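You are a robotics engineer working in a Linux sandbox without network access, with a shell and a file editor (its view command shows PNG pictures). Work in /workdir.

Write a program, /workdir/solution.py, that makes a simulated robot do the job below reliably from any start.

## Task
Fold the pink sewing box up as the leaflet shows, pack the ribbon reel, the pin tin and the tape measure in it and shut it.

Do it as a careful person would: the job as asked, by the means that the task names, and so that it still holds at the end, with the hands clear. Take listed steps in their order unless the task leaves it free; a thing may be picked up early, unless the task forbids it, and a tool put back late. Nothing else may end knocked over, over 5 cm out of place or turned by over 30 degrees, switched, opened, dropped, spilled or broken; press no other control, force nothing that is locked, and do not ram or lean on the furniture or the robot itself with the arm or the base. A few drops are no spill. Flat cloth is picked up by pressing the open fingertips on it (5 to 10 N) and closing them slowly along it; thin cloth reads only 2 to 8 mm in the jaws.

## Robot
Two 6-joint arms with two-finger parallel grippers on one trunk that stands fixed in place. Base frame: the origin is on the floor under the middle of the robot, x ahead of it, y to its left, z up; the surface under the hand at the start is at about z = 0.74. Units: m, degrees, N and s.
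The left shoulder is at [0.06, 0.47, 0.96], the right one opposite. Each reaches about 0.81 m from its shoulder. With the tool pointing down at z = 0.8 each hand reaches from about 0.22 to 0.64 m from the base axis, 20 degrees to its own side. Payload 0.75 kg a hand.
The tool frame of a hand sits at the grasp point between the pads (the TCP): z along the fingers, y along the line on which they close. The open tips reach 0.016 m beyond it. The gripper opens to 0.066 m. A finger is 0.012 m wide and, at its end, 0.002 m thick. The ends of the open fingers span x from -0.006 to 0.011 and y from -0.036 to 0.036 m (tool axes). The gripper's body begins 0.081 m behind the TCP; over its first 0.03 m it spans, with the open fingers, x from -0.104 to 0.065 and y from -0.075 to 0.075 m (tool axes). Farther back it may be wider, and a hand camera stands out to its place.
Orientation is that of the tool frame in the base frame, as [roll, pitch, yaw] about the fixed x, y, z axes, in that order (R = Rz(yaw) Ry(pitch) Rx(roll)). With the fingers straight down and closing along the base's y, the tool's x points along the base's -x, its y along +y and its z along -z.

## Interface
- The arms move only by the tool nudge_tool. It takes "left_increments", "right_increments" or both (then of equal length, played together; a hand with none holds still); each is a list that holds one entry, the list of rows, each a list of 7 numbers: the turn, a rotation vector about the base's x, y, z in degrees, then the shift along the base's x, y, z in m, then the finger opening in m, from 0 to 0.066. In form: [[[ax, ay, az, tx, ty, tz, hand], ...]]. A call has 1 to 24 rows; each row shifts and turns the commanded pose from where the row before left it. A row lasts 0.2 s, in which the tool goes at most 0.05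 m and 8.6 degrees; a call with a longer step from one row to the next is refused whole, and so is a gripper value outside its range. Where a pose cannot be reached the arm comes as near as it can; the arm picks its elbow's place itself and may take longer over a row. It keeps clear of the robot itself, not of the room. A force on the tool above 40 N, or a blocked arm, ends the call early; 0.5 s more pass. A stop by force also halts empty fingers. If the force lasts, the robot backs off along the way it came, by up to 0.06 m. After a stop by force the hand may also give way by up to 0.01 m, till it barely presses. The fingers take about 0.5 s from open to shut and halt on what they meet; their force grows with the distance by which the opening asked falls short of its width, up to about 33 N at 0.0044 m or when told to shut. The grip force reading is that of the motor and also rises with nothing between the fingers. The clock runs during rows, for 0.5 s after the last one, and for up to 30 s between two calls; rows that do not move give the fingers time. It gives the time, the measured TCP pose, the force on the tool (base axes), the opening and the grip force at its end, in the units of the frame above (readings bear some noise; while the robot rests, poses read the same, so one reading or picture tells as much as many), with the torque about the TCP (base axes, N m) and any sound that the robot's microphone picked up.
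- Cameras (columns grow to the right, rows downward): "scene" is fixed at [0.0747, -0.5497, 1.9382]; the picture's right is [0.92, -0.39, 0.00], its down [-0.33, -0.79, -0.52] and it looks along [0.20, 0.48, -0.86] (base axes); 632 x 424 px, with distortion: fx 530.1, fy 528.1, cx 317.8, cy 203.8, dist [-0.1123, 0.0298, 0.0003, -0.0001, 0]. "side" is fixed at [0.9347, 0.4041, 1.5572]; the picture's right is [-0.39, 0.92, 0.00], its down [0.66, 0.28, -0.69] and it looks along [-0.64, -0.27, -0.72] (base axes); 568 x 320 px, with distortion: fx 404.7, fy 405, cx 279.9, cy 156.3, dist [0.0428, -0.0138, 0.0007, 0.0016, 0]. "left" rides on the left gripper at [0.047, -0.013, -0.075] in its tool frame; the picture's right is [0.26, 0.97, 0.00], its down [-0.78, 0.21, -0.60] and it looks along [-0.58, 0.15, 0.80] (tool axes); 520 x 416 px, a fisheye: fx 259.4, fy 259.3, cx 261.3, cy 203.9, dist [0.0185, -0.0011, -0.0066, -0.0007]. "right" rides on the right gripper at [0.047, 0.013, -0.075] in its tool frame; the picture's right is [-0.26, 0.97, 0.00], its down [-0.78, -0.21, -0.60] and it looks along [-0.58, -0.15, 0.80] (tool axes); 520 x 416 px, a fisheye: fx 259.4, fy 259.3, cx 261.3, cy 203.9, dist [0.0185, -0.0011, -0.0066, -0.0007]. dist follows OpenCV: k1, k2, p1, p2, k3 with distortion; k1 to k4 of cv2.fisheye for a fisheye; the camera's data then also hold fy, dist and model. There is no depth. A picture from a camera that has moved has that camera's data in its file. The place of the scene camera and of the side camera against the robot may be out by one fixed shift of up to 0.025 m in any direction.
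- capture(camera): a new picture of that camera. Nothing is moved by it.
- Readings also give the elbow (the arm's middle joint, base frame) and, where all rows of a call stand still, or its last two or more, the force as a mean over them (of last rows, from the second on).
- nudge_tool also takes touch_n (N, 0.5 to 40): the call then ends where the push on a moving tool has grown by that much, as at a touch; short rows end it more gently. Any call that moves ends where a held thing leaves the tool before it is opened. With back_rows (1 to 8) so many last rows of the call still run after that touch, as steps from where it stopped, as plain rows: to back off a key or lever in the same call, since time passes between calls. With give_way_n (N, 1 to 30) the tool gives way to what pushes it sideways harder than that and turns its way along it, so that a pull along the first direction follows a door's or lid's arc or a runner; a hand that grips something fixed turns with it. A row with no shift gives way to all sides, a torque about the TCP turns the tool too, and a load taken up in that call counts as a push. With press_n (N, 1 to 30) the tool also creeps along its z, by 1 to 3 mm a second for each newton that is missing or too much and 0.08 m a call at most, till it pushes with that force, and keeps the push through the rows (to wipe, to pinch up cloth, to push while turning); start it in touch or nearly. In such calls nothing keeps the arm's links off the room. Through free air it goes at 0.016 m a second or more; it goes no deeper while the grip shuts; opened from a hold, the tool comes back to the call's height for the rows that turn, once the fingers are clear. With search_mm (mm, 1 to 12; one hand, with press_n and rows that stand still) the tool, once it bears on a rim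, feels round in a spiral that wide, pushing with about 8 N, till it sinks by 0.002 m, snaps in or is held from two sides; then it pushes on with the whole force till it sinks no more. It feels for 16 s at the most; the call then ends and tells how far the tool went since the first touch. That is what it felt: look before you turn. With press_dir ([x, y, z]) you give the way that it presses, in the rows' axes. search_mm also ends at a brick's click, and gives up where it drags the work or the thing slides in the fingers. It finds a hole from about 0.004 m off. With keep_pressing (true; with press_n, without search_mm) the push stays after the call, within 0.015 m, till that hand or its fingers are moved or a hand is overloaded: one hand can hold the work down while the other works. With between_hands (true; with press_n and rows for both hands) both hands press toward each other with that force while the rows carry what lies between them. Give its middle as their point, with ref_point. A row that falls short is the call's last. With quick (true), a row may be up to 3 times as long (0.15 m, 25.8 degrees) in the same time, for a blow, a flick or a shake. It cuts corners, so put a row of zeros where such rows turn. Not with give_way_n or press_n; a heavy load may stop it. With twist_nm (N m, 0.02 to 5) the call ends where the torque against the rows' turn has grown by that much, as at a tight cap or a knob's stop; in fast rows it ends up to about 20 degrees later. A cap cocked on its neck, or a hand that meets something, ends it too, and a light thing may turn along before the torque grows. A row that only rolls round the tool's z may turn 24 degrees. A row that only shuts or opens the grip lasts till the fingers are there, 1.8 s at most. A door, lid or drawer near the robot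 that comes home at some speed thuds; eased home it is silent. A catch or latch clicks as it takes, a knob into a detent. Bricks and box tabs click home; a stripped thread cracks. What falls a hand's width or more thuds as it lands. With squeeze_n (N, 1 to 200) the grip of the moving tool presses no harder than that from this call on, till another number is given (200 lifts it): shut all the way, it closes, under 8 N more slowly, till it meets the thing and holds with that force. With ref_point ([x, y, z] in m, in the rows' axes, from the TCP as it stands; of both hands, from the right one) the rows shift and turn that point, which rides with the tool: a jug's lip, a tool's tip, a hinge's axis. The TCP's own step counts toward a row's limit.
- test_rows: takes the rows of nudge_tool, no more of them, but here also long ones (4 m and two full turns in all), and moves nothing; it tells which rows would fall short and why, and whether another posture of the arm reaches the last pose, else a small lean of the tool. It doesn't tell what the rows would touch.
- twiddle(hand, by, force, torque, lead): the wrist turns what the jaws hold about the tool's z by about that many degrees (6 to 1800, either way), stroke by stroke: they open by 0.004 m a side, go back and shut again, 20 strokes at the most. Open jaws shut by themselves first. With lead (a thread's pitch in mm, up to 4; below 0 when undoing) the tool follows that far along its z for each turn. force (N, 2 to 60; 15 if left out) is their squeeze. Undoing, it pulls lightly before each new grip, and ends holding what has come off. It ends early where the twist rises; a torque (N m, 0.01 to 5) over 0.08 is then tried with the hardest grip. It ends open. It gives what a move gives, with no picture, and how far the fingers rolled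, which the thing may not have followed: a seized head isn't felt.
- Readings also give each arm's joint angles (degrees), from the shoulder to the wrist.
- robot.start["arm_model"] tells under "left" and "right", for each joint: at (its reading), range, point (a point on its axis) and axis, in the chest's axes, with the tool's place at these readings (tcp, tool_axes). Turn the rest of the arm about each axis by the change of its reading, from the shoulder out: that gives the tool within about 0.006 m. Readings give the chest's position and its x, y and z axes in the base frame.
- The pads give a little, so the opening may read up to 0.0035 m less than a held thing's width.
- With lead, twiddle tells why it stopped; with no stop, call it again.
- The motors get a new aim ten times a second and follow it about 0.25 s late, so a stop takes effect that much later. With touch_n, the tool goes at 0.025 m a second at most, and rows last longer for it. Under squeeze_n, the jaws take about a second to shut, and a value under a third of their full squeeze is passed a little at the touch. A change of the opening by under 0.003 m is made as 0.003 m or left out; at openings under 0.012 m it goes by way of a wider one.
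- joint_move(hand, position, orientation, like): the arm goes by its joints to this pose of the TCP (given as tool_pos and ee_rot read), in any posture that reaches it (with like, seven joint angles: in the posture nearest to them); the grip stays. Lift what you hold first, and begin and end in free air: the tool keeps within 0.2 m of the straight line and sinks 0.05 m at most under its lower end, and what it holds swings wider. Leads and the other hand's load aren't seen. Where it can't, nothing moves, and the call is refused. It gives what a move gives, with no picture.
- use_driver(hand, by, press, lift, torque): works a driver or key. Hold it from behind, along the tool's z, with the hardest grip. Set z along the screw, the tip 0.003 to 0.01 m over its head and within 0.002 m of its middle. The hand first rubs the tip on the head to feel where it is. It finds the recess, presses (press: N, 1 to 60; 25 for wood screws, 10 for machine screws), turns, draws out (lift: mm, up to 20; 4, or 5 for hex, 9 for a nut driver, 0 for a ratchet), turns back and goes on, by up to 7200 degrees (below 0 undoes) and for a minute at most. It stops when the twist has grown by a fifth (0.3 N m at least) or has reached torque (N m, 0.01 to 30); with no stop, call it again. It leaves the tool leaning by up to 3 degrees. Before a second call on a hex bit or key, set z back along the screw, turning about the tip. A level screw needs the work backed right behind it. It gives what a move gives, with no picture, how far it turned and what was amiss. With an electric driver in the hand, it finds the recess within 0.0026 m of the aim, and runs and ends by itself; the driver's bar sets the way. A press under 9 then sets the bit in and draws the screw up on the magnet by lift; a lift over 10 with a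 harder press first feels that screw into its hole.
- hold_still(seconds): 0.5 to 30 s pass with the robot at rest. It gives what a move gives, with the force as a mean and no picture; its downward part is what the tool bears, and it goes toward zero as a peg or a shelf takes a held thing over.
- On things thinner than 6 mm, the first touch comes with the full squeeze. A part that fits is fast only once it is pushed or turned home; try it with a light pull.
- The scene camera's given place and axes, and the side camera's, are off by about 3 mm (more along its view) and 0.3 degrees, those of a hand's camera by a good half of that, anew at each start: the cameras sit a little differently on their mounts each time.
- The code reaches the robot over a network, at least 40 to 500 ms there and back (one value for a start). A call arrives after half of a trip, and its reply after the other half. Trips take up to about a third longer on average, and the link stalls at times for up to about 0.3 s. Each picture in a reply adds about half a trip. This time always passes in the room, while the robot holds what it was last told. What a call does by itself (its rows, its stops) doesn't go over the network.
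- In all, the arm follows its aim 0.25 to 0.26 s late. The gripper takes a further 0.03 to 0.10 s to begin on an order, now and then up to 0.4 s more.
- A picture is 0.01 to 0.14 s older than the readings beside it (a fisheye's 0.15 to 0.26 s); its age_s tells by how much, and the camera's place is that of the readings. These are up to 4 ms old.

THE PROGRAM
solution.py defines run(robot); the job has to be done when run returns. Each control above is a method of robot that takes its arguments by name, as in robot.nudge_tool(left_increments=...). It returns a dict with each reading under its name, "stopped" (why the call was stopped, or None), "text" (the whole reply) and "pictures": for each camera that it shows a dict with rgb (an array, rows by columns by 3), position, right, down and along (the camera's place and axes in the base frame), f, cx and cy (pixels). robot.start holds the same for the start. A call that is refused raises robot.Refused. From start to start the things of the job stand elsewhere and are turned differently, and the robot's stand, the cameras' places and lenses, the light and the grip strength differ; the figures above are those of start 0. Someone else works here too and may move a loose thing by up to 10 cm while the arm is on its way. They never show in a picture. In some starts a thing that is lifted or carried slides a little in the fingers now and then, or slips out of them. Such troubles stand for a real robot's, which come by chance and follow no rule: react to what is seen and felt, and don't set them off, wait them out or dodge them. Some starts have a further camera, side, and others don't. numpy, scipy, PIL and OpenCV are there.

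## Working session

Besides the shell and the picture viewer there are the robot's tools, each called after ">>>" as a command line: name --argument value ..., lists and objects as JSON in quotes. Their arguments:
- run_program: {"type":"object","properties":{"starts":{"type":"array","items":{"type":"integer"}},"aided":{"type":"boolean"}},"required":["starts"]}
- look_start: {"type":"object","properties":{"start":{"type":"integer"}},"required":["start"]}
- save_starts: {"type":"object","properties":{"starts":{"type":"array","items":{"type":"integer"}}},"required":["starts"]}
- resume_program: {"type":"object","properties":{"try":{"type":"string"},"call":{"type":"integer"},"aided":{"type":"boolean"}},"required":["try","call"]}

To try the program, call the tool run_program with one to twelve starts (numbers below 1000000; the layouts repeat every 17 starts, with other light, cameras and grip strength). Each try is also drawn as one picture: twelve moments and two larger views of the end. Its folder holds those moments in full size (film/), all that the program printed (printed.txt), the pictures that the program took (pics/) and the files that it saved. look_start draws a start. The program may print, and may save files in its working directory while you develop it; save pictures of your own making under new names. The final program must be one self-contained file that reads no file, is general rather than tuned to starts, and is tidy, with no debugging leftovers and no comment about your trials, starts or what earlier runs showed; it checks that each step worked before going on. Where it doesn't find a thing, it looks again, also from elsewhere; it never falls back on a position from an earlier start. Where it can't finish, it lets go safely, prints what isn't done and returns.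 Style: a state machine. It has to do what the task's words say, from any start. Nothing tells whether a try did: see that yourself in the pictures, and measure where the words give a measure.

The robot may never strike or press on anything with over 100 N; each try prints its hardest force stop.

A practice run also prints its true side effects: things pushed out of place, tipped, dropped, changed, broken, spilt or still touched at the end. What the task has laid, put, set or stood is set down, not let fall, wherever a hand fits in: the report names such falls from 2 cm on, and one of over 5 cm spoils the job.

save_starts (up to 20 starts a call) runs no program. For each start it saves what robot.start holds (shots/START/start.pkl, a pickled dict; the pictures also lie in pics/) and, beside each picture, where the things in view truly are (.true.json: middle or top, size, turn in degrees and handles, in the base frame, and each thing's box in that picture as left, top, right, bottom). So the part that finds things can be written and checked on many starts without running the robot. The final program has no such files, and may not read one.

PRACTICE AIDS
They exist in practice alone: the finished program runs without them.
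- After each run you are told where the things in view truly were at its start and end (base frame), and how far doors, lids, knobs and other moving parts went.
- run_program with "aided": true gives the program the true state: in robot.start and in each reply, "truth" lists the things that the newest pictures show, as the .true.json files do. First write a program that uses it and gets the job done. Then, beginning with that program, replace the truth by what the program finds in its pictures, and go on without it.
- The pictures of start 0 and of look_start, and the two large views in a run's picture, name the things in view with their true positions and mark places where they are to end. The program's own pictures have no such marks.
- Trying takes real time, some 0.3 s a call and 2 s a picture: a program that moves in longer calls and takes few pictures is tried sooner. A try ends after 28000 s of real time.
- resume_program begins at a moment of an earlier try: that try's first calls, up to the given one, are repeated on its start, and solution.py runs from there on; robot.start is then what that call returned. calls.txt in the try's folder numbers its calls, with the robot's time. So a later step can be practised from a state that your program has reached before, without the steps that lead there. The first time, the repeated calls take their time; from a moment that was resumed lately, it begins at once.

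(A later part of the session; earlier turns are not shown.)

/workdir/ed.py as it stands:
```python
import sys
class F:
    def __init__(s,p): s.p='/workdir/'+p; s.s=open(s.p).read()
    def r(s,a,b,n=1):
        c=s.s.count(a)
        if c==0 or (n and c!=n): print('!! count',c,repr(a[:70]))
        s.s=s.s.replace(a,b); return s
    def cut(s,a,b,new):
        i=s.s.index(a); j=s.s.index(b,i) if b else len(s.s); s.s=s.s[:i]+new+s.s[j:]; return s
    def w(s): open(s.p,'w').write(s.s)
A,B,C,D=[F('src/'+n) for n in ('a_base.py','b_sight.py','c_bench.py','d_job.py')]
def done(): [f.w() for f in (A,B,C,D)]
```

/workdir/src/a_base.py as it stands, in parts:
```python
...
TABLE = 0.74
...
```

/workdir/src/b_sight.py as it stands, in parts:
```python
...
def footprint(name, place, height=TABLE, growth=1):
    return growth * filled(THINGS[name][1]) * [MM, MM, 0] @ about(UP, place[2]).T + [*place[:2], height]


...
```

```bash
cd /workdir && cat dev/harness.py build.py sec.sh; ls; ls runs 2>/dev/null | tail -12
```

```text
# ================================================================ development harness (never in the final build)
import base64 as _b64, pickle as _pk, sys as _sys, time as _time, traceback as _tb, copy as _copy, zlib as _z
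np.set_printoptions(precision=1, suppress=True, linewidth=250)
_NAMES = {'front wall': 'front', 'wall top': 'top', 'inner wall': 'inner', 'back wall': 'back', 'lid': 'lid', 'lid flap': 'flap'}
for _k, _n in ((-1, 'left'), (1, 'right')):
    _NAMES.update({_n + ' side': ('side', _k), _n + ' front ear': ('front ear', _k), _n + ' back ear': ('back ear', _k), _n + ' lid wing': ('wing', _k)})
_STEPS = 'calibrate survey slide crease side ears square front knee wrap drag clear back wing flap pack shut recover'.split()
class _D: n = 0; out = []; truth = {}; fresh = set(); views = []; looks = []; states = {}; job = None; mock = False; t = 0; state = ''; last = None; cpu = 0; stop = None
def _short(n): return n[:2] if isinstance(n, str) else n[0][0] + '-+'[n[1] > 0]
def _P(*a): _D.out.append(' '.join(str(x) for x in a))
def _tbox():
    b = _D.truth.get('pink sewing box')
    if b is None: return None
    ang = {_NAMES[n[16:]]: t['now'] for n, t in _D.truth.items() if n[16:] in _NAMES}
    return Box((*b['centre'][:2], b['yaw']), ang)
def _bs(b, ref=None):
    if b is None: return ''
    fresh = {_NAMES[n[16:]] for n in _D.fresh if n[16:] in _NAMES}
    s = '(%.0f %.0f %.1f)' % (b.place[0] * 1e3, b.place[1] * 1e3, b.place[2])
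    if ref is not None: s += ' d(%.0f %.0f %.1f)' % tuple((b.place - ref.place) * [1e3, 1e3, 1])
    for n, a in b.angles.items():
        if abs(a) > 2.5 or ref is not None and abs(ref.angles[n]) > 2.5:
            s += ' %s%.0f' % (_short(n) + ':', a) + ('' if ref is None else ('/' if n in fresh else '?') + '%.0f' % ref.angles[n])
    return s
class _Counted:
    def __init__(s, r): s.r = r; s.start = r.start; s.Refused = r.Refused; s.see(r.start)
    def see(s, rep):
        for t in rep.get('truth') or []: _D.truth[t['name']] = t; _D.fresh.add(t['name'])
        if 'left_tool_pos' in rep: _D.last = {k: v for k, v in rep.items() if k not in ('pictures', 'arm_model', 'truth')}
        _D.t = rep.get('time_s', _D.t)
    def __getattr__(s, k):
        f = getattr(s.r, k)
        def call(*a, **kw):
            _D.n += 1
            if k != 'capture': _D.fresh = set()
            rep = f(*a, **kw); s.see(rep)
            if rep.get('stopped'): _P('   !! STOP', _D.n, rep['text'][:260].replace('\n', ' | '))
            heard = re.search(r'[^\n.]*heard[^\n.]*', rep.get('text', ''))
            if heard: _P('   !! SOUND', _D.n, heard[0][-80:])
            return rep
        return call
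def _where():
    f, o = _sys._getframe(2), []
    while f and f.f_code.co_name not in ('run', '_step'):
        if f.f_code.co_name not in ('move', 'go', '_move', '_log'): o.append('%s:%d' % (f.f_code.co_name, f.f_lineno))
        f = f.f_back
    return '<'.join([x.split(':')[0] for x in o[:-1]] + o[-1:])
_move0 = Rig.move
def _move(s, ways, *a, **k):
    w = _where(); _D.where = w
    try: _move0(s, ways, *a, **k)
    finally:
        job, t = _D.job, _tbox(); o = '  %d %.0fs %s' % (_D.n, _D.t, w)
        for h in HANDS:
            if h in ways or h in job.busy:
                b = job.box or WORLD; arm = s.arms[h]
                o += ' |%s %s e%s F%s w%.1f' % (h[0].upper(), b.local(arm.pose()[0]).round().astype(int), (arm.error() @ b.axes * 1e3).round().astype(int), (np.array(s.reply[h + '_wrist_force']) @ b.axes).round().astype(int), s.opening(h) * 1e3)
        if t is not None and not _D.mock:
            p = getattr(_D, 'prev', t); d = (t.place - p.place) * [1e3, 1e3, 1]; o += ' ||'
            if np.abs(d).max() > 1.1: o += ' box+%s' % d.round().astype(int)
            if _D.truth['pink sewing box'].get('tilt', 0) > 1: o += ' tilt%s' % _D.truth['pink sewing box']['tilt']
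            o += ''.join(' %s:%.0f' % (_short(n), x) for n, x in t.angles.items() if abs(x - p.angles[n]) > 2)
            _D.prev = Box(t.place if np.abs(d).max() > 1.1 else p.place, {n: x if abs(x - p.angles[n]) > 2 else p.angles[n] for n, x in t.angles.items()})
        _P(re.sub(r'\[ +', '[', re.sub(r'(?<=\S)  +', ' ', o)))
Rig.move = _move
_view0 = Cameras.view
def _view(s, name):
    v = _view0(s, name); v.number = len(_D.views)
    lens = {k: x for k, x in v.lens.items() if k != 'rgb'}
    _D.views.append(dict(call=_D.n, cam=name, state=_D.state, where=_where(), lens=lens, png=cv2.imencode('.png', np.asarray(v.lens['rgb']))[1], pose=(v.origin, v.axes), doubt=v.doubt, clear=cv2.imencode('.png', np.uint8(v.clear))[1], truth=dict(_D.truth), fresh=set(_D.fresh), q={h: (a.q, a.offset, a.gap) for h, a in s.rig.arms.items()}))
    return v
Cameras.view = _view
def _wrap(cls, name, after):
    f = getattr(cls, name)
    def _log(s, *a, **k):
        first, before, t0 = len(_D.views), getattr(s, 'box', None), _time.process_time()
        r = f(s, *a, **k); after(s, r, first, before, _time.process_time() - t0, *a, **k); return r
    setattr(cls, name, _log)
def _measured(s, fit, first, before, cpu, views, expect, *a, **k):
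    _P('  LOOK %d v%d share %.2f found %d cpu %.1f' % (len(_D.looks), views[0].number, fit.share, fit.found, cpu), _bs(fit.box, _tbox()))
    _D.looks.append(dict(views=[v.number for v in views], before=(before.place, before.angles), expect=expect, after=(fit.box.place, fit.box.angles), state=_D.state))
_wrap(Bench, 'measure', _measured)
_wrap(Bench, 'glance', lambda s, r, first, before, cpu, *a, **k: _D.mock or _P('  glance v%d' % first, (s.box.place - before.place) * [1e3, 1e3, 1], 'vs truth', '' if _tbox() is None else (s.box.place - _tbox().place) * [1e3, 1e3, 1]))
_wrap(Cameras, 'sight', lambda s, r, first, before, cpu, hand, *a: _P('  sight v%d' % first, hand, len(s.sightings), 'discord %.1f' % s.discord, np.degrees(s.errors[hand][:6]), _bs(r, _tbox())))
_choose0 = Room.choose
def _choose(s, options, poses, *a, **k):
    w = _where(); t0 = _time.process_time()
    try: r = _choose0(s, options, poses, *a, **k)
    except Fault:
        if options:
            rank = sorted([(min((v, n) for way in poses(*o[1:]) for n, v in s.margins(way).items()), o[1:]) for o in options[::max(1, len(options) // 150)]], key=lambda x: -x[0][0])
            _P('   !! NOROOM', w, [(round(m[0]), m[1], _tidy(o)) for m, o in rank[:3]])
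        raise
    cpu = _time.process_time() - t0; m = min((v, n) for way in poses(*r) for n, v in s.margins(way).items())
    _P('   choose', w, s.arm.hand, _tidy(r), '%.0f %s' % m, 'cpu %.1f' % cpu, '!! TIGHT' * bool(m[0] < 2)); return r
def _tidy(o): return str([np.round(x).astype(int).tolist() for x in o]).replace(',', '')
Room.choose = _choose
_find0 = find_thing
def find_thing(name, view, middle, reach, *a, **k):
    r = _find0(name, view, middle, reach, *a, **k); t = _D.truth.get(name.replace('tray', 'notions tray'))
    _P('  find', name, 'v%d' % view.number, None if r is None else r * [1e3, 1e3, 1], 'truth', t and (np.array(t['centre']) * 1e3, t['yaw'], t.get('tilt'))); return r
class _Stop(Exception): pass
def _snapshot(job):
    return _copy.deepcopy(dict(n=_D.n, job={k: v for k, v in job.__dict__.items() if k not in ('rig', 'arms', 'cameras', 'box')}, box=job.box and (job.box.place, job.box.angles), arms={h: a.__dict__ for h, a in job.arms.items()},
                cameras={k: v for k, v in job.cameras.__dict__.items() if k not in ('rig', 'outline')}, clicks=job.rig.clicks, truth=_D.truth, last=_D.last))
def _stepper(name):
    f = getattr(Job, name)
    def _step(job, *a):
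        if _sys._getframe(1).f_code.co_name != 'run': return f(job, *a)
        _D.state = ' '.join(map(str, (name, *a))); snap = _snapshot(job); snap['job']['tries'][(name, *a)] -= 1; _D.states[_D.n] = snap
        _P('== call %d %.0fs %s' % (_D.n, _D.t, _D.state), job.goal * [1e3, 1e3, 1] if name in ('slide', 'drag', 'clear') else '')
        if name == _UNTIL or name == 'recover' and job.tries['recover',] > _FAULTS: raise _Stop
        try: return f(job, *a)
        except Fault as e: _P('   !! FAULT', _D.state, e, [x.lineno for x in _tb.extract_tb(e.__traceback__)][1:]); raise
    setattr(Job, name, _step)
for _n in _STEPS:
    if hasattr(Job, _n): _stepper(_n)
_init0 = Job.__init__
def _init(job, robot):
    st = _pk.loads(_z.decompress(_b64.b64decode(_RESUME))) if _RESUME else None
    if st:
        if 'left_tool_pos' not in robot.start: robot.start.update(st['last'])
        robot.start.setdefault('pictures', {})
    _init0(job, robot); _D.job = job
    if st:
        _D.n = st['n']; job.__dict__.update(st['job']); job.box = st['box'] and Box(*st['box']); job.cameras.__dict__.update(st['cameras']); job.rig.clicks = st['clicks']; _D.truth = {**st['truth'], **_D.truth}
        for h, a in job.arms.items(): a.__dict__.update(st['arms'][h])
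Job.__init__ = _init
_run0 = run
def run(robot):
    try: _run0(_Counted(robot))
    except _Stop: _P('stopped for development')
    except Exception: _P('   !! CRASH', _tb.format_exc()); print(_tb.format_exc()[-200:])
    _P('== end call %d %.0fs cpu %.0f' % (_D.n, _D.t, _time.process_time()), _bs(_tbox()))
    open('out.txt', 'w').write('\n'.join(_D.out) + '\n')
    if not _D.mock:
        _pk.dump(dict(views=_D.views, looks=_D.looks), open('views.pkl', 'wb')); _pk.dump(_D.states, open('states.pkl', 'wb'))
"""build.py [final] [until=STEP] [faults=N] [resume=RUN:CALL] [out=FILE]"""
import sys,glob,pickle,base64,zlib
o=dict(a.split('=') if '=' in a else (a,1) for a in sys.argv[1:])
s='\n\n'.join(open(f).read().rstrip('\n')+'\n' for f in sorted(glob.glob('/workdir/src/*.py')))
if 'final' not in o:
    res=None
    if 'resume' in o:
        r,c=o['resume'].split(':'); d=sorted(glob.glob('/workdir/runs/'+r+'*'))[-1]
        res=base64.b64encode(zlib.compress(pickle.dumps(pickle.load(open(d+'/states.pkl','rb'))[int(c)]))).decode()
    s+=open('/workdir/dev/harness.py').read()+f"_UNTIL, _FAULTS, _RESUME = {o.get('until')!r}, {int(o.get('faults',99))}, {res!r}\n"
open(o.get('out','/workdir/solution.py'),'w').write(s)
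#!/bin/bash
# sec.sh RUN_START 'step regex' [nth]: prints the log of a step, without arrivals
awk -v pat="$2" -v nth="${3:-0}" '/^== /{p=0; if ($0 ~ "s "pat) {n++; p=(nth==0||n==nth)}} p' /workdir/runs/$1/out.txt | grep -vE "${X:-arrive<|travel<|choose vantage|hold_down<|lift_off<|glance}" | sed -E "s/time_s.*//; s/found [0-9]* cpu [0-9.]*//; s/: the force on the tool.*//; s/ cpu [0-9.]+//; ${S:-}" | cut -c1-${W:-190}
build.py
dev
ed.py
last.sh
lk.py
mk.sh
mockall.sh
o.sh
pics
runs
sec.sh
sheet.py
shots
solution.py
src
start0
v
zoom.py
039_start9
040_start14
040_start16
040_start3
040_start5
040_start7
040_start9
041_start13
041_start14
041_start3
041_start7
041_start9
```

```bash
cd /workdir && cat > _e.py <<'EOF'
from ed import *
B.r("footprint(name, place, height, 1 + 0.01 / size)", "footprint(name, place, TABLE + height, 1 + 0.01 / size)")
done()
EOF
python3 _e.py; python3 build.py faults=3 resume=041_start7:524; grep '^== ' runs/041_start7/out.txt | cut -c1-90; ./sec.sh 041_start7 slide | sed -n 1,200p | grep -E '^==|LOOK|tow|choose' | cut -c1-170 | sed -n 12,60p
```

```text
== call 0 0s calibrate 
== call 21 24s survey 
== call 25 30s slide [396.4 125.   10. ]
== call 40 52s slide [396.4 125.   10. ]
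== call 54 72s crease -1 
== call 76 112s crease 1 
== call 98 157s side 1 
== call 126 213s side -1 
== call 155 268s slide [385. 135.   3.]
== call 167 286s slide [385. 135.   3.]
== call 181 304s ears back ear 
== call 199 344s recover 
== call 209 358s slide [385. 135.   3.]
== call 222 377s slide [385. 135.   3.]
== call 234 393s slide [385. 135.   3.]
== call 247 409s slide [385. 135.   3.]
== call 260 425s slide [385. 135.   3.]
== call 272 440s slide [385. 135.   3.]
== call 285 456s slide [385. 135.   3.]
== call 297 471s slide [385. 135.   3.]
== call 310 488s ears back ear 
== call 332 528s ears front ear 
== call 359 586s square 1 
== call 371 606s front 
== call 396 655s knee 
== call 409 679s slide [395.  50.  15.]
== call 423 700s slide [395.  50.  15.]
== call 437 720s wrap 
== call 469 776s back 
== call 483 807s wing 1 
== call 496 840s wing -1 
== call 511 876s flap 
== call 524 906s pack ribbon reel 
== call 532 923s recover 
== end call 532 923s cpu 36 (403 51 13.0) fr:90 to:83 in:96 ba:36 li:8 fl:69 s+:90 f+:90 b
   choose slide:1223 left [[30 290] 0 0] 34 straight 
  160 277s tow<slide:1228 |L [30 290 5] e[0 0 2] F[2 -1 9] w60.0 ||
  161 281s tow<slide:1228 |L [65 296 5] e[2 1 2] F[-8 2 11] w59.8 || box+[4 10 -6]
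  LOOK 6 v63 share 0.93  (409 133 6.9) d(-3 -3 -0.1) s+:86/85 f+:-7/-7 b+:-9/-7 s-:88/86 f-:-4/-9 b-:-7/-9
== call 167 286s slide [385. 135.   3.]
   choose slide:1223 left [[0 0] 0 0] 74 straight 
  174 296s tow<slide:1228 |L [0 0 6] e[-1 0 3] F[-3 2 7] w60.0 ||
  175 299s tow<slide:1228 |L [-25 5 5] e[-1 1 2] F[2 -3 0] w59.9 || box+[-22 0 -2]
  LOOK 7 v70 share 0.93  (387 134 4.7) d(-3 -1 -0.3) s+:85/85 f+:-8/-7 b+:-9/-7 s-:86/86 f-:-4/-9 b-:-6/-9
== call 209 358s slide [385. 135.   3.]
   choose slide:1223 left [[0 0] 0 0] 60 reach 
  215 368s tow<slide:1228 |L [0 -1 6] e[1 -1 3] F[-7 6 8] w60.0 ||
  216 372s tow<slide:1228 |L [-49 16 5] e[-2 0 2] F[6 -6 0] w59.9 || box+[-48 17 -1]
  LOOK 9 v84 share 0.91  (384 136 -1.6) d(-4 -2 -0.6) s+:83/83 f+:-7/-7 b+:90/89 s-:87/86 f-:-4/-9 b-:14/13
== call 222 377s slide [385. 135.   3.]
   choose slide:1223 left [[0 0] 0 0] 74 straight 
  227 385s tow<slide:1228 |L [-1 0 6] e[0 0 3] F[2 -1 11] w58.9 ||
  228 388s tow<slide:1228 |L [-1 0 6] e[-1 0 3] F[-5 6 15] w59.0 ||
  LOOK 10 v91 share 0.91  (385 136 -1.5) d(-3 -1 -0.5) s+:83/83 f+:-7/-7 b+:89/89 s-:86/86 f-:-4/-9 b-:14/13
== call 234 393s slide [385. 135.   3.]
   choose slide:1223 left [[0 0] 0 0] 74 straight 
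  240 402s tow<slide:1228 |L [0 1 6] e[1 1 3] F[-9 9 8] w59.0 ||
  241 404s tow<slide:1228 |L [-1 2 5] e[0 2 2] F[-10 12 13] w58.9 || box+[2 -2 0]
  LOOK 11 v98 share 0.90  (386 134 -1.3) d(-4 -1 -0.3) s+:83/83 f+:-7/-7 b+:90/89 s-:86/86 f-:-4/-9 b-:14/13
== call 247 409s slide [385. 135.   3.]
   choose slide:1223 left [[0 0] 0 0] 74 straight 
  253 418s tow<slide:1228 |L [-1 0 6] e[0 0 3] F[0 1 8] w59.2 ||
  254 420s tow<slide:1228 |L [-3 3 5] e[-1 1 2] F[3 -4 2] w58.9 ||
  LOOK 12 v105 share 0.91  (386 134 -1.2) d(-4 -1 -0.2) s+:83/83 f+:-8/-7 b+:90/89 s-:86/86 f-:-4/-9 b-:14/13
== call 260 425s slide [385. 135.   3.]
   choose slide:1223 left [[0 0] 0 0] 74 straight 
  265 433s tow<slide:1228 |L [-1 1 5] e[0 0 2] F[-9 9 10] w59.0 ||
  266 435s tow<slide:1228 |L [-3 3 5] e[-1 1 2] F[4 -4 3] w58.9 ||
  LOOK 13 v112 share 0.90  (387 133 -1.2) d(-3 -1 -0.2) s+:83/83 f+:-7/-7 b+:90/89 s-:86/86 f-:-4/-9 b-:14/13
== call 272 440s slide [385. 135.   3.]
   choose slide:1223 left [[0 0] 0 0] 74 straight 
  278 449s tow<slide:1228 |L [0 0 5] e[1 -1 2] F[2 -2 9] w61.0 ||
  279 452s tow<slide:1228 |L [-4 3 5] e[-1 1 2] F[4 -3 2] w61.0 ||
  LOOK 14 v119 share 0.91  (386 134 -1.2) d(-4 -1 -0.2) s+:83/83 f+:-8/-7 b+:90/89 s-:86/86 f-:-4/-9 b-:14/13
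== call 285 456s slide [385. 135.   3.]
   choose slide:1223 left [[0 0] 0 0] 74 straight 
  290 464s tow<slide:1228 |L [-1 1 5] e[0 0 2] F[1 -2 11] w59.0 ||
  291 467s tow<slide:1228 |L [-2 2 5] e[0 0 2] F[4 -5 2] w59.0 || box+[-1 2 0]
  LOOK 15 v126 share 0.91  (385 134 -1.0) d(-4 -2 -0.0) s+:83/83 f+:-7/-7 b+:90/89 s-:86/86 f-:-4/-9 b-:14/13
== call 297 471s slide [385. 135.   3.]
   choose slide:1223 left [[0 0] 0 0] 74 straight 
  303 480s tow<slide:1228 |L [0 1 6] e[1 0 3] F[-8 8 8] w59.0 ||
  304 483s tow<slide:1228 |L [1 1 5] e[2 0 2] F[8 -8 -2] w59.0 ||
  LOOK 16 v133 share 0.92  (384 135 -1.0) d(-3 -2 0.0) s+:83/83 f+:-7/-7 b+:90/89 s-:86/86 f-:-4/-9 b-:14/13
```

>>> resume_program --try "041_start7" --call 524 --aided true

```text
start 7: the program ran to its end; ended at 1069 s after 87 calls; force stops 1, the hardest at 40 N; side effects: none; picture: runs/042_start7/film.png
truly, at the start (base frame, m): pink sewing box middle [0.439, 0.14, 0.741], turned 25.0 degrees; ribbon reel middle [0.44, -0.366, 0.753], turned 130.0 degrees; pink sewing box inside top [0.438, 0.142, 0.743], turned 25.0 degrees; pin tin middle [0.495, -0.3, 0.753], turned 144.0 degrees; tape measure middle [0.547, -0.234, 0.753], turned 150.0 degrees; pink sewing box left front ear middle [0.386, -0.02, 0.741], turned to -0.0 degrees (shut 90.0, open 0.0); pink sewing box left side middle [0.334, 0.091, 0.741], turned to 0.0 degrees (shut 90.0, open 0.0); pink sewing box front wall middle [0.491, 0.03, 0.741], turned to -0.0 degrees (shut 90.0, open 0.0); pink sewing box wall top middle [0.503, 0.005, 0.741], turned to -0.0 degrees (shut 90.0, open 0.0); notions tray middle [0.495, -0.3, 0.744], turned 140.0 degrees; pink sewing box inner wall middle [0.514, -0.02, 0.741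], turned to 0.0 degrees (shut 90.0, open 0.0); pink sewing box left back ear middle [0.283, 0.2, 0.741], turned to 0.0 degrees (shut 90.0, open 0.0); pink sewing box back wall middle [0.388, 0.25, 0.741], turned to -0.0 degrees (shut 90.0, open 0.0); pink sewing box right front ear middle [0.596, 0.079, 0.741], turned to -0.0 degrees (shut 90.0, open 0.0); pink sewing box right side middle [0.544, 0.19, 0.741], turned to 0.0 degrees (shut 90.0, open 0.0); pink sewing box right back ear middle [0.493, 0.299, 0.741], turned to 0.0 degrees (shut 90.0, open 0.0)
truly, at the end (base frame, m): pink sewing box inside top [0.404, 0.05, 0.743], turned 13.0 degrees; pink sewing box lid middle [0.403, 0.053, 0.787], turned to 92.9 degrees (shut 90.0, open 0.0); notions tray middle [0.491, -0.308, 0.744], turned 140.0 degrees; pink sewing box left lid wing middle [0.318, 0.032, 0.768], turned to 87.9 degrees (shut 90.0, open 0.0); pink sewing box left side middle [0.315, 0.028, 0.766], turned to 89.8 degrees (shut 90.0, open 0.0); pink sewing box wall top middle [0.424, -0.043, 0.791], turned to 83.1 degrees (shut 90.0, open 0.0); pink sewing box back wall middle [0.383, 0.143, 0.766], turned to 89.1 degrees (shut 90.0, open 0.0); pink sewing box inner wall middle [0.424, -0.04, 0.767], turned to 96.0 degrees (shut 90.0, open 0.0); pink sewing box front wall middle [0.425, -0.047, 0.766], turned to 89.5 degrees (shut 90.0, open 0.0); pink sewing box right lid wing middle [0.489, 0.07, 0.768], turned to 87.9 degrees (shut 90.0, open 0.0); pink sewing box right side middle [0.493, 0.068, 0.766], turned to 89.7 degrees (shut 90.0, open 0.0)
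truly, parts that move: pink sewing box left front ear turns from 90 (shut) to 0 (open) degrees: -0 at the start, -22.3 to 146.1 on the way, 89.6 at the end; pink sewing box left side turns from 90 (shut) to 0 (open) degrees: 0 at the start, 0 to 144.1 on the way, 89.8 at the end; pink sewing box front wall turns from 90 (shut) to 0 (open) degrees: -0 at the start, -0 to 90.5 on the way, 89.5 at the end; pink sewing box wall top turns from 90 (shut) to 0 (open) degrees: -0 at the start, -0 to 105.5 on the way, 83.1 at the end; pink sewing box inner wall turns from 90 (shut) to 0 (open) degrees: 0 at the start, 0 to 109.7 on the way, 96 at the end; pink sewing box left back ear turns from 90 (shut) to 0 (open) degrees: 0 at the start, -22.3 to 159 on the way, 92.8 at the end; pink sewing box back wall turns from 90 (shut) to 0 (open) degrees: -0 at the start, -2.3 to 90.5 on the way, 89.1 at the end; pink sewing box right front ear turns from 90 (shut) to 0 (open) degrees: -0 at the start, -19.7 to 137.2 on the way, 89.6 at the end
The box is folded, packed and shut.
```

View /workdir/runs/042_start7/film.png

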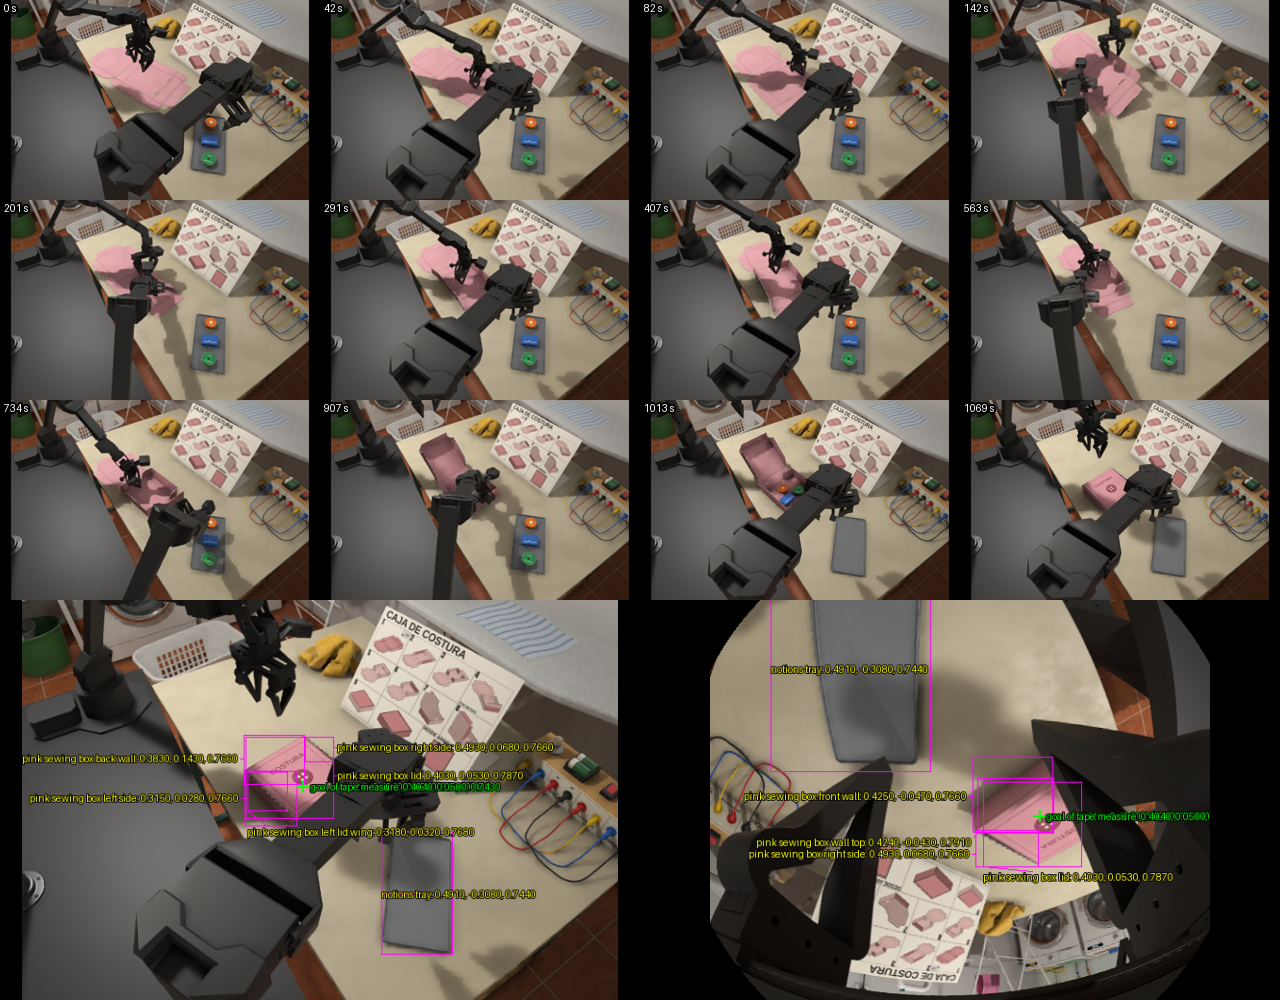

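```bash
cd /workdir; X='arrive<|travel<|choose vantage' ./sec.sh 042_start7 '' | cut -c1-200
```

```text
== call 524 907s pack ribbon reel 
  525 909s ease<let_go<pack:1573 |R [1 -92 23] e[0 0 0] F[-10 -9 3] w8.4 ||
  526 912s let_go<pack:1573 |R [-8 -90 100] e[0 1 0] F[0 1 -6] w28.4 ||
  find ribbon reel v0 [ 437. -366.    0.] truth (array([ 440., -366.,  753.]), 130.0, 0)
   choose plan_carry<pack:1577 right [-195 32 43 -20 180] 13 things 
  find ribbon reel v1 [ 441. -368.    0.] truth (array([ 440., -366.,  753.]), 130.0, 0)
   choose plan_carry<pack:1584 right [-195 32 43 -20 180] 13 things 
  534 925s pack:1585 |R [-56 -416 36] e[0 0 -1] F[-7 0 3] w66.0 ||
  535 927s pack:1586 |R [-55 -415 13] e[1 0 1] F[-4 0 4] w66.0 ||
  536 928s pack:1589 |R [-57 -415 12] e[-1 0 0] F[1 1 6] w50.2 ||
  537 930s pack:1598 |R [-57 -416 47] e[-1 0 -1] F[8 1 -7] w50.2 ||
  539 937s pack:1605 |R [42 -20 76] e[-1 0 -1] F[-10 -13 1] w50.2 ||
  540 939s pack:1607 |R [42 -19 22] e[-1 1 -1] F[-10 -10 4] w50.2 ||
  541 940s pack:1607 |R [44 -22 24] e[1 -2 0] F[-9 -11 3] w50.2 ||
  542 941s pack:1607 |R [43 -19 24] e[0 1 1] F[12 14 -6] w50.2 ||
  543 943s pack:1608 |R [43 -19 12] e[0 1 3] F[-10 -10 9] w50.2 ||
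  544 945s pack:1610 |R [44 -17 12] e[1 3 3] F[-9 -10 5] w62.2 || box+[2 -1 1]
  545 947s lift_off<pack:1612 |R [43 -18 102] e[0 2 2] F[0 1 -6] w62.2 ||
  find ribbon reel v2 [446.2  36.8   0. ] truth (array([444.,  36., 752.]), 159.0, 0)
== call 546 947s pack pin tin 
  find pin tin v3 [ 488. -305.  144.] truth (array([ 493., -303.,  753.]), 144.0, 0)
   choose plan_carry<pack:1577 right [144 12 -34 -25 185] 14 things 
  find pin tin v4 [ 490. -306.  144.] truth (array([ 493., -303.,  753.]), 144.0, 0)
   choose plan_carry<pack:1584 right [144 12 -34 -25 185] 14 things 
  553 958s pack:1585 |R [5 -368 37] e[-1 -1 0] F[2 1 4] w65.0 ||
  554 960s pack:1585 |R [6 -366 38] e[0 0 0] F[-10 -1 1] w65.0 ||
  555 962s pack:1586 |R [5 -367 12] e[-1 0 0] F[1 1 4] w65.0 ||
  556 963s pack:1589 |R [8 -367 13] e[2 0 0] F[-10 -2 3] w43.3 ||
  557 964s pack:1598 |R [6 -365 48] e[0 2 1] F[0 0 -8] w43.1 ||
  558 969s pack:1605 |R [-35 -25 77] e[-1 0 -1] F[-10 -11 -1] w43.1 ||
  559 970s pack:1607 |R [-34 -25 22] e[0 0 -1] F[1 2 3] w43.1 ||
  560 972s pack:1608 |R [-34 -26 11] e[0 -1 2] F[2 3 10] w43.1 ||
  561 974s pack:1610 |R [-35 -26 8] e[-1 -1 -1] F[-8 -7 5] w54.1 ||
  562 976s lift_off<pack:1612 |R [-34 -23 103] e[0 2 3] F[-1 0 -6] w54.1 ||
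  find pin tin v5 [370.4  15.3  21. ] truth (array([372.,  15., 752.]), -161.0, 0)
== call 563 976s pack tape measure 
  find tape measure v6 [ 544. -238.    0.] truth (array([ 545., -236.,  753.]), 150.0, 0)
   choose plan_carry<pack:1577 right [-184 28 -10 46 250] 7 things 
  find tape measure v7 [ 548. -238.    0.] truth (array([ 545., -236.,  753.]), 150.0, 0)
   choose plan_carry<pack:1584 right [-185 28 -10 46 250] 7 things 
  568 985s pack:1585 |R [79 -313 37] e[1 1 0] F[-8 -3 4] w64.1 ||
  569 987s pack:1586 |R [78 -314 13] e[0 0 1] F[-9 -2 6] w64.1 ||
  570 989s pack:1589 |R [80 -313 13] e[1 0 1] F[2 2 6] w48.4 ||
  571 990s pack:1598 |R [79 -315 48] e[1 -1 1] F[0 0 -6] w48.4 ||
  573 997s pack:1605 |R [-10 45 76] e[0 -1 -1] F[-12 -11 2] w48.4 ||
  574 999s pack:1607 |R [-10 44 22] e[0 -2 -1] F[2 1 2] w48.4 ||
  575 1000s pack:1607 |R [-11 47 22] e[-1 1 -1] F[-13 -10 3] w48.4 ||
  576 1001s pack:1607 |R [-9 46 26] e[1 0 2] F[13 12 -6] w48.4 ||
  577 1003s pack:1608 |R [-10 45 11] e[0 -1 2] F[-10 -9 6] w48.4 ||
  578 1004s pack:1610 |R [-8 45 11] e[2 -1 2] F[-10 -9 4] w60.4 ||
  579 1006s lift_off<pack:1612 |R [-9 48 104] e[1 2 4] F[0 -1 -5] w60.4 ||
  find tape measure v8 [380.5  89.9   0. ] truth (array([381.,  83., 752.]), -122.0, 0)
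== call 580 1006s shut 
  LOOK 0 v9 share 0.79  (401 50 13.3) d(-3 -0 0.3) fr:89/90 to:91/83 in:92/96 ba:35/35 li:9/8 fl:69/69 s+:92?90 f+:90/90 b+:91/89 w+:87/87 s-:90?90 f-:85/90 b-:97/93 w-:86/87
   choose shut:1650 left [0 42 5] 12 straight 
   choose shut:1653 right [0 48 10] 52 straight 
  593 1028s shut:1658 |R [7 -94 57] e[1 -1 -1] F[3 1 15] w0.0 ||
  595 1037s shut:1659 |L [6 9 96] e[0 1 3] F[-5 9 6] w0.0 || ba:90 li:64
   choose tuck<shut:1663 right [0] 18 reach 
  596 1042s tuck<shut:1663 |R [-1 -85 102] e[-1 0 -1] F[3 3 5] w65.8 || li:69
  597 1045s tuck<shut:1663 |L [7 102 35] e[1 1 2] F[-6 9 2] w0.0 ||
  598 1046s tuck<shut:1663 |L [5 100 32] e[-1 -1 0] F[-6 8 4] w0.0 ||
  599 1047s tuck<shut:1663 |L [6 100 32] e[0 -1 -1] F[6 -11 -5] w0.0 ||
  600 1050s tuck<shut:1663 |L [7 99 33] e[1 -2 1] F[-1 3 -6] w0.0 |R [-2 -62 108] e[-2 4 5] F[14 4 -2] w29.2 || box+[-2 1 -1] fl:110
  601 1052s tuck<shut:1663 |R [-4 -68 68] e[-4 4 1] F[1 -1 4] w29.0 || li:82 fl:114
  603 1060s tuck<shut:1663 |L [7 100 33] e[1 -1 1] F[0 0 -6] w0.0 |R [-3 -89 51] e[-3 -3 -8] F[-3 -3 8] w42.6 || box+[1 -3 0] li:93 fl:88
  604 1061s tuck<shut:1663 |L [7 125 39] e[1 -1 -2] F[7 -9 -5] w0.0 ||
  605 1063s lift_off<tuck<shut:1663 |R [1 -87 102] e[1 0 2] F[0 0 -5] w42.6 ||
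  LOOK 1 v13 share 0.82  (402 49 12.4) d(-2 1 -0.6) fr:91/90 to:92/83 in:92/96 ba:91/89 li:89/93 fl:90/87 s+:93/90 f+:91?90 b+:91?90 w+:87/88 s-:95/90 f-:85?90 b-:97/93 w-:86/88
== end call 611 1068s (404 48 13.0) fr:90 to:83 in:96 ba:89 li:93 fl:87 s+:90 f+:90 b+:90 w+:88 s-:90 f-:90 b-:93 w-:88
```

```bash
cd /workdir && grep -n "^def \|^    def " dev/steps.py dev/steps2.py | cut -c1-110; for r in 041_start7 041_start9; do ./sec.sh $r '(knee|wrap)' | cut -c1-200; done
```

```text
dev/steps.py:2:def lean(g,h,p,tmin=0,az=None,r=0.55):
dev/steps.py:9:def up(g,h,z=0.90):
dev/steps.py:11:def tipuv(g,h,y=0,x=0): p,R=g.arm[h].pose(); return g.B.T@(p+R@np.array([x,y,0])/1000-g.c)*100
dev/steps.py:12:def check(g,t=''):
dev/steps.py:14:def calibrate(g):
dev/steps.py:25:def survey(g,keep=None):
dev/steps.py:28:def drag(g,goal,N=10):
dev/steps.py:43:def dirn(az): return np.array([np.cos(rad(az)),np.sin(rad(az)),0])
dev/steps.py:44:def key(w,gap): return w['p'],w['R'],gap
dev/steps.py:45:def above(w,z=HIGH,**k): return dict(p=np.array([*w['p'][:2],max(z,w['p'][2])]),R=w['R'],**k)
dev/steps.py:46:def parked(g,h):
dev/steps.py:48:def park(g,*hands):
dev/steps.py:50:def route(g,h,w,gap,low=0.84):
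dev/steps.py:61:def arrive(g,h,w,gap,z=0.84): g.go(**{h:route(g,h,w,gap,z)},step=0.04,turn=8)
dev/steps.py:62:def release(g,h):
dev/steps.py:64:def hold(g,h,spots,gap,avoid=None,N=20,skip=()):
dev/steps.py:65:    def pose(u,v,t,az): return at(g.W(u,v,3),g.O(t,az,az-180),0,6*(t>0))
dev/steps.py:72:    def __init__(e,g,h,spots,az,out,track,tag='edge',skip=()):
dev/steps.py:77:    def setup(e,u,v,out,t,side):
dev/steps.py:79:    def att(e,out): return rv(rad(out)*e.axis)@e.g.O(e.t,e.azs,e.azs-180)
dev/steps.py:80:    def at(e,s,z,out=None,**k): return dict(at(e.P+((s+e.ds)*e.D+(z+e.dz)*Z)/1000,e.att(e.out 
dev/steps.py:81:    def arc(e,L,th,r,N,T=0,**k):
dev/steps.py:83:    def ramp(e,L,th,d,N,**k):
dev/steps.py:85:    def now(e):
dev/steps.py:87:    def move(e,ways,brace=None,**k):
dev/steps.py:90:    def land(e,s=10):
dev/steps.py:92:    def say(e,t): P_(t,e.now().round(1),'dz',round(e.dz,1),'F',np.round(e.g.B.T@e.g.last[e.h+'
dev/steps.py:93:def precrease(g,sg,N=8,top=28):
dev/steps.py:102:def side(g,sg,N=7,secs=7):
dev/steps.py:111:def finger(R,gap=0,which=(1,-1),step=2):
dev/steps.py:113:def ear_pose(g,name,R,th,r=40,z=30):
dev/steps.py:118:def ears(g,sv,top=142,secs=6,held=False):
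dev/steps.py:132:def square(g,sg,top=96):
dev/steps.py:134:    def grip(v,t,flip,th,back=0,**k):
dev/steps2.py:3:def see(g,tag,cams=('scene',),**guess):
dev/steps2.py:10:def say(g,h,t):
dev/steps2.py:12:def front(g,N=10):
dev/steps2.py:23:def shift(g,goal,N=10):
dev/steps2.py:25:    def pose(t,az,f=0):
dev/steps2.py:31:def need(g,ok,what):
dev/steps2.py:33:def knee(g,top=112):
dev/steps2.py:35:    def grip(u,t,flip,off,fw,T,back=0,**k):
dev/steps2.py:44:def wrap(g,FW=86):
dev/steps2.py:46:    def pose(t,u,fw,s,out,gap,**k):
dev/steps2.py:69:    def over(z,**k): return dict(at(g.W(u,v,z+dz),R,0,6),**k)
dev/steps2.py:78:def raise_lid(g,tilt=7.5):
dev/steps2.py:87:def on_panel(g,name,ang,u,v,n,d,flip,/,**k):
dev/steps2.py:89:def holder(g): a=g.arm['right']; return [(*a.pose(),a.grip)]
dev/steps2.py:90:def wing(g,k,top=151):
dev/steps2.py:92:    def grip(psi,flip,th,back=0,**kw):
dev/steps2.py:103:def flap(g,top=122):
dev/steps2.py:105:    def grip(u,flip,low,th,back=0,f=None,**kw):
dev/steps2.py:111:def shut(g,N=14,top=66):
dev/steps2.py:113:    def tilted(out,t): return rv(rad(out)*np.cross(Z,V))@g.O(t,180,0)
dev/steps2.py:114:    def push(u,out,t,a,**k):
dev/steps2.py:118:    def poses(*o): return [key(push(*o,a),0) for a in (b0+l0-8,90,120,90+top)]
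dev/steps2.py:120:    def stop(u,out,t): return at(g.W(u,-92.5,53+dz),tilted(-out,t),0,6*(t>0))
dev/steps2.py:127:def tuck(g,tl,t):
dev/steps2.py:129:    def tilted(out,t): return rv(rad(out)*np.cross(Z,V))@g.O(t,180,0)
dev/steps2.py:130:    def span(a,b,**k):
dev/steps2.py:132:    def both(lid,flap,**k): A=dict(back=90,lid=lid,flap=flap); return span(spot('lid',A,0,32
dev/steps2.py:133:    def wide(lid,**k): R=tilted(-16,t); return dict(at(g.W(*spot('lid',dict(back=90,lid=lid)
dev/steps2.py:134:    def poses(k):
dev/steps2.py:143:    def last(lid,**k): return span(spot('lid',dict(back=90,lid=lid),0,329-22,-0.5),np.array(
== call 396 655s knee 
   choose knee:1373 left [0 10 1] 11 straight 
  400 664s knee:1376 |L [1 -131 75] e[1 -1 0] F[10 -18 -3] w60.0 ||
  401 666s grip_card<knee:1377 |L [0 -130 76] e[0 0 1] F[7 -12 0] w1.8 || box+[-1 2 0] fr:50 to:24 in:15
  403 673s knee:1379 |L [1 -105 37] e[1 5 -6] F[2 -3 6] w1.8 || box+[2 21 0] fr:4 to:106
  404 677s knee:1380 |L [-5 -130 93] e[0 -1 -1] F[-1 2 -6] w39.8 || box+[-1 -10 0] fr:25 to:59 in:7
  LOOK 21 v162 share 0.90  (383 154 -0.9) d(-3 -2 0.1) fr:25/25 to:61/59 in:6/7 s+:82/82 f+:81/80 b+:89/88 s-:83/83 f-:88/86 b-:93/93
== call 437 720s wrap 
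   choose wrap:1404 right [55 15 0] 20 table 
  448 739s wrap:1409 |L [5 69 9] e[2 -1 1] F[-2 6 15] w29.9 |R [8 -120 48] e[2 -1 1] F[-1 -2 -6] w43.9 || fr:56 to:70
  449 742s wrap:1409 |L [5 69 9] e[2 -1 1] F[-2 6 16] w29.9 |R [4 -83 66] e[-1 2 -2] F[0 -4 -7] w56.3 || fr:83 to:58 f+:91 f-:88
  450 746s wrap:1409 |L [5 69 9] e[2 -1 1] F[-3 6 18] w29.9 |R [3 -81 35] e[-3 3 -4] F[3 4 5] w32.8 || fr:88 to:95 in:41 s+:91 s-:91
  451 748s wrap:1409 |L [5 69 9] e[2 -1 1] F[-2 6 15] w29.9 |R [-1 -80 8] e[-6 3 -7] F[0 0 5] w29.8 || to:98 in:57
  452 751s clench<wrap:1412 |L [5 69 9] e[3 0 1] F[-1 6 16] w29.9 |R [3 -87 9] e[-2 3 0] F[0 2 -4] w12.4 || box+[3 0 1] to:70 in:105
  453 753s clench<wrap:1412 |L [6 70 9] e[3 0 1] F[-2 7 16] w29.9 |R [3 -84 9] e[-2 -1 -6] F[-9 -8 3] w29.8 || in:109
  454 755s clench<wrap:1412 |L [5 70 9] e[3 0 1] F[-1 6 16] w29.9 |R [6 -89 10] e[0 1 1] F[11 11 0] w8.3 ||
  455 757s press_tabs<wrap:1413 |L [5 70 9] e[3 0 1] F[-1 5 14] w29.9 |R [8 -87 32] e[2 1 2] F[0 -1 -6] w20.2 ||
  456 759s grip_card<press_tabs<wrap:1413 |L [5 70 9] e[3 0 1] F[-3 4 15] w29.9 |R [7 -89 32] e[2 0 2] F[10 8 0] w8.2 ||
   !! SOUND 457 heard: click, click
  457 763s press_tabs<wrap:1413 |L [5 69 9] e[2 0 1] F[-1 3 14] w29.9 |R [5 -89 11] e[-1 0 0] F[4 2 18] w9.0 || to:82 in:99
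  458 764s ease<press_tabs<wrap:1413 |L [5 70 9] e[2 0 1] F[-3 4 14] w29.9 |R [5 -89 11] e[0 0 -1] F[-6 -5 6] w8.6 ||
  459 765s press_tabs<wrap:1413 |L [5 70 9] e[2 0 1] F[-2 6 17] w29.9 |R [6 -88 13] e[1 1 1] F[11 9 -5] w25.4 ||
  460 766s press_tabs<wrap:1413 |L [5 70 9] e[2 0 1] F[-1 5 17] w29.9 |R [7 -87 26] e[1 2 2] F[3 2 -5] w25.4 ||
  461 768s press_tabs<wrap:1413 |L [5 69 9] e[2 0 1] F[-2 5 16] w29.9 |R [5 -89 23] e[-1 0 -1] F[11 9 -5] w25.4 ||
  462 769s grip_card<press_tabs<wrap:1413 |L [5 69 9] e[2 0 1] F[-2 3 15] w29.9 |R [5 -89 23] e[-1 0 -1] F[-10 -8 1] w8.4 ||
  463 770s press_tabs<wrap:1413 |L [5 69 9] e[2 0 1] F[0 2 16] w29.9 |R [5 -89 23] e[-1 -1 -1] F[13 11 -1] w8.4 ||
  LOOK 24 v183 share 0.81  (396 51 14.4) d(-4 -2 -0.6) fr:89/90 to:90/82 in:90/98 s+:89/90 f+:91/90 b+:89/88 s-:92/90 f-:95/90 b-:92/93
== call 274 446s knee 
   choose knee:1373 left [0 10 1] 8 straight 
  278 455s knee:1376 |L [1 -135 75] e[1 -3 3] F[9 -18 -3] w59.8 ||
  279 457s grip_card<knee:1377 |L [0 -131 72] e[0 2 0] F[-1 0 4] w3.1 || box+[-4 11 2] fr:38 to:22 in:22
  281 463s knee:1379 |L [0 -106 37] e[0 4 -5] F[2 -3 5] w1.9 || box+[2 14 -2] fr:5 in:99
  282 467s knee:1380 |L [-3 -130 96] e[2 -1 2] F[0 0 -6] w40.0 || box+[2 -11 0] fr:26 to:10 in:55
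  LOOK 12 v102 share 0.87  (373 148 1.6) d(2 -2 0.6) fr:24/26 to:58/10 in:6/55 s+:80/80 f+:76/78 b+:90/89 s-:81/81 f-:70/82 b-:81/82
== call 312 500s wrap 
   choose wrap:1404 right [55 20 0] 16 table 
  323 517s wrap:1409 |L [3 65 8] e[0 -2 1] F[-1 3 15] w30.4 |R [9 -121 48] e[3 -1 2] F[-3 -3 -5] w43.7 || fr:63 in:69 f+:83
  324 519s wrap:1409 |L [3 65 8] e[0 -2 1] F[-1 3 17] w30.4 |R [5 -84 63] e[-1 1 -3] F[-2 -5 -7] w56.4 || fr:87 in:55 f+:89 f-:89
  325 524s wrap:1409 |L [3 65 8] e[0 -2 1] F[0 1 13] w30.4 |R [4 -81 39] e[-1 2 2] F[-3 -2 11] w33.2 || fr:90 in:108 s+:84
  326 527s wrap:1409 |L [3 66 8] e[1 -1 1] F[-1 2 17] w30.4 |R [10 -80 25] e[4 3 12] F[-9 -10 19] w31.9 || in:113 f+:91 s-:85 f-:91
   !! STOP 327 
  328 530s clench<wrap:1412 |L [3 64 8] e[1 -3 1] F[-8 18 25] w29.8 |R [6 -82 15] e[0 -1 0] F[-10 -12 5] w31.0 || box+[2 -1 0] in:116 s+:86
  328 530s clench<wrap:1412 |L [3 64 8] e[1 -3 1] F[-8 18 25] w29.8 |R [6 -82 15] e[0 -1 0] F[-10 -12 5] w31.0 ||
  329 533s clench<wrap:1412 |L [4 64 8] e[2 -4 1] F[-4 13 23] w29.8 |R [10 -94 14] e[5 -4 -1] F[8 3 -10] w8.1 || box+[2 -1 1] in:122 s-:88
  330 534s press_tabs<wrap:1413 |L [5 63 8] e[2 -4 1] F[-5 11 23] w30.1 |R [9 -91 32] e[3 3 3] F[-1 -2 -9] w18.9 || in:118
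  331 536s grip_card<press_tabs<wrap:1413 |L [5 63 8] e[2 -4 1] F[-4 10 23] w29.8 |R [10 -94 32] e[4 0 3] F[5 1 -2] w9.3 || in:123
  332 540s press_tabs<wrap:1413 |L [5 63 8] e[3 -4 1] F[-4 10 23] w30.1 |R [10 -95 18] e[5 -1 9] F[-1 -3 17] w8.7 || in:119
  333 541s ease<press_tabs<wrap:1413 |L [5 63 8] e[3 -5 1] F[-4 10 24] w29.8 |R [10 -95 18] e[0 0 0] F[-10 -10 1] w8.7 ||
  334 542s press_tabs<wrap:1413 |L [5 62 8] e[3 -5 1] F[-6 9 24] w30.1 |R [10 -92 30] e[4 3 2] F[7 6 -10] w18.9 || in:114
  335 544s grip_card<press_tabs<wrap:1413 |L [5 63 8] e[3 -4 1] F[-3 9 22] w29.8 |R [11 -95 31] e[5 -1 2] F[10 6 2] w8.4 || box+[2 0 0] in:122
  336 547s press_tabs<wrap:1413 |L [6 63 8] e[3 -4 1] F[-2 8 21] w30.1 |R [12 -95 28] e[6 0 19] F[-3 -5 28] w8.4 || in:119
  337 548s ease<press_tabs<wrap:1413 |L [5 63 8] e[3 -5 1] F[-4 11 25] w29.8 |R [12 -95 28] e[0 0 0] F[-13 -12 1] w8.4 ||
  338 550s press_tabs<wrap:1413 |L [5 62 8] e[3 -5 1] F[-4 8 21] w30.1 |R [9 -92 33] e[4 3 4] F[2 0 -9] w19.2 || in:110
  339 552s grip_card<press_tabs<wrap:1413 |L [6 63 8] e[3 -5 1] F[-3 9 23] w29.8 |R [11 -95 33] e[5 -1 4] F[9 4 -1] w8.1 || in:122
  340 555s press_tabs<wrap:1413 |L [6 62 8] e[3 -5 1] F[-4 8 21] w30.1 |R [9 -95 13] e[4 -1 3] F[6 1 14] w9.0 || in:119
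  341 556s ease<press_tabs<wrap:1413 |L [6 62 8] e[3 -5 1] F[-2 9 23] w29.8 |R [9 -95 12] e[0 0 -1] F[-13 -12 1] w8.7 ||
  342 558s press_tabs<wrap:1413 |L [6 62 8] e[3 -5 1] F[-3 9 24] w30.1 |R [7 -91 31] e[1 3 3] F[4 2 -9] w19.5 || in:112
  343 559s grip_card<press_tabs<wrap:1413 |L [6 62 8] e[4 -5 1] F[-2 8 19] w29.8 |R [9 -95 32] e[3 -1 3] F[9 7 -1] w8.1 || in:122
  344 563s press_tabs<wrap:1413 |L [6 62 8] e[4 -5 1] F[-1 8 21] w29.8 |R [11 -94 28] e[5 0 19] F[-8 -8 30] w8.4 || in:119
  345 564s ease<press_tabs<wrap:1413 |L [6 62 8] e[4 -5 1] F[-3 10 24] w29.8 |R [11 -95 28] e[0 0 0] F[-12 -12 4] w8.4 ||
  346 565s press_tabs<wrap:1413 |L [6 62 8] e[4 -5 1] F[-2 7 21] w29.8 |R [12 -89 33] e[1 5 5] F[-1 0 -5] w25.1 || box+[2 0 1] fr:88 in:102
  347 566s press_tabs<wrap:1413 |L [6 62 8] e[4 -5 1] F[-2 7 21] w30.1 |R [12 -89 32] e[6 5 9] F[-6 -6 6] w24.8 ||
  348 567s press_tabs<wrap:1413 |L [6 62 8] e[4 -5 1] F[-2 7 20] w30.1 |R [8 -90 27] e[3 4 4] F[5 5 6] w24.8 || in:109
  349 568s press_tabs<wrap:1413 |L [6 62 8] e[4 -5 1] F[-2 8 20] w30.1 |R [5 -94 21] e[-1 0 -2] F[4 4 4] w24.8 || in:115
  350 570s grip_card<press_tabs<wrap:1413 |L [6 62 8] e[4 -5 1] F[-2 6 20] w30.1 |R [4 -96 20] e[-2 -2 -3] F[-8 -7 3] w8.4 || fr:91 in:121
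  351 571s press_tabs<wrap:1413 |L [6 61 8] e[4 -6 1] F[-1 6 19] w30.4 |R [3 -96 20] e[-2 -2 -3] F[11 10 -3] w8.4 ||
  LOOK 15 v123 share 0.83  (399 49 14.9) d(2 -1 -0.1) fr:91/90 to:92/59 in:92/120 s+:89/88 f+:90/90 b+:90/89 s-:89/88 f-:90/90 b-:80/82
```

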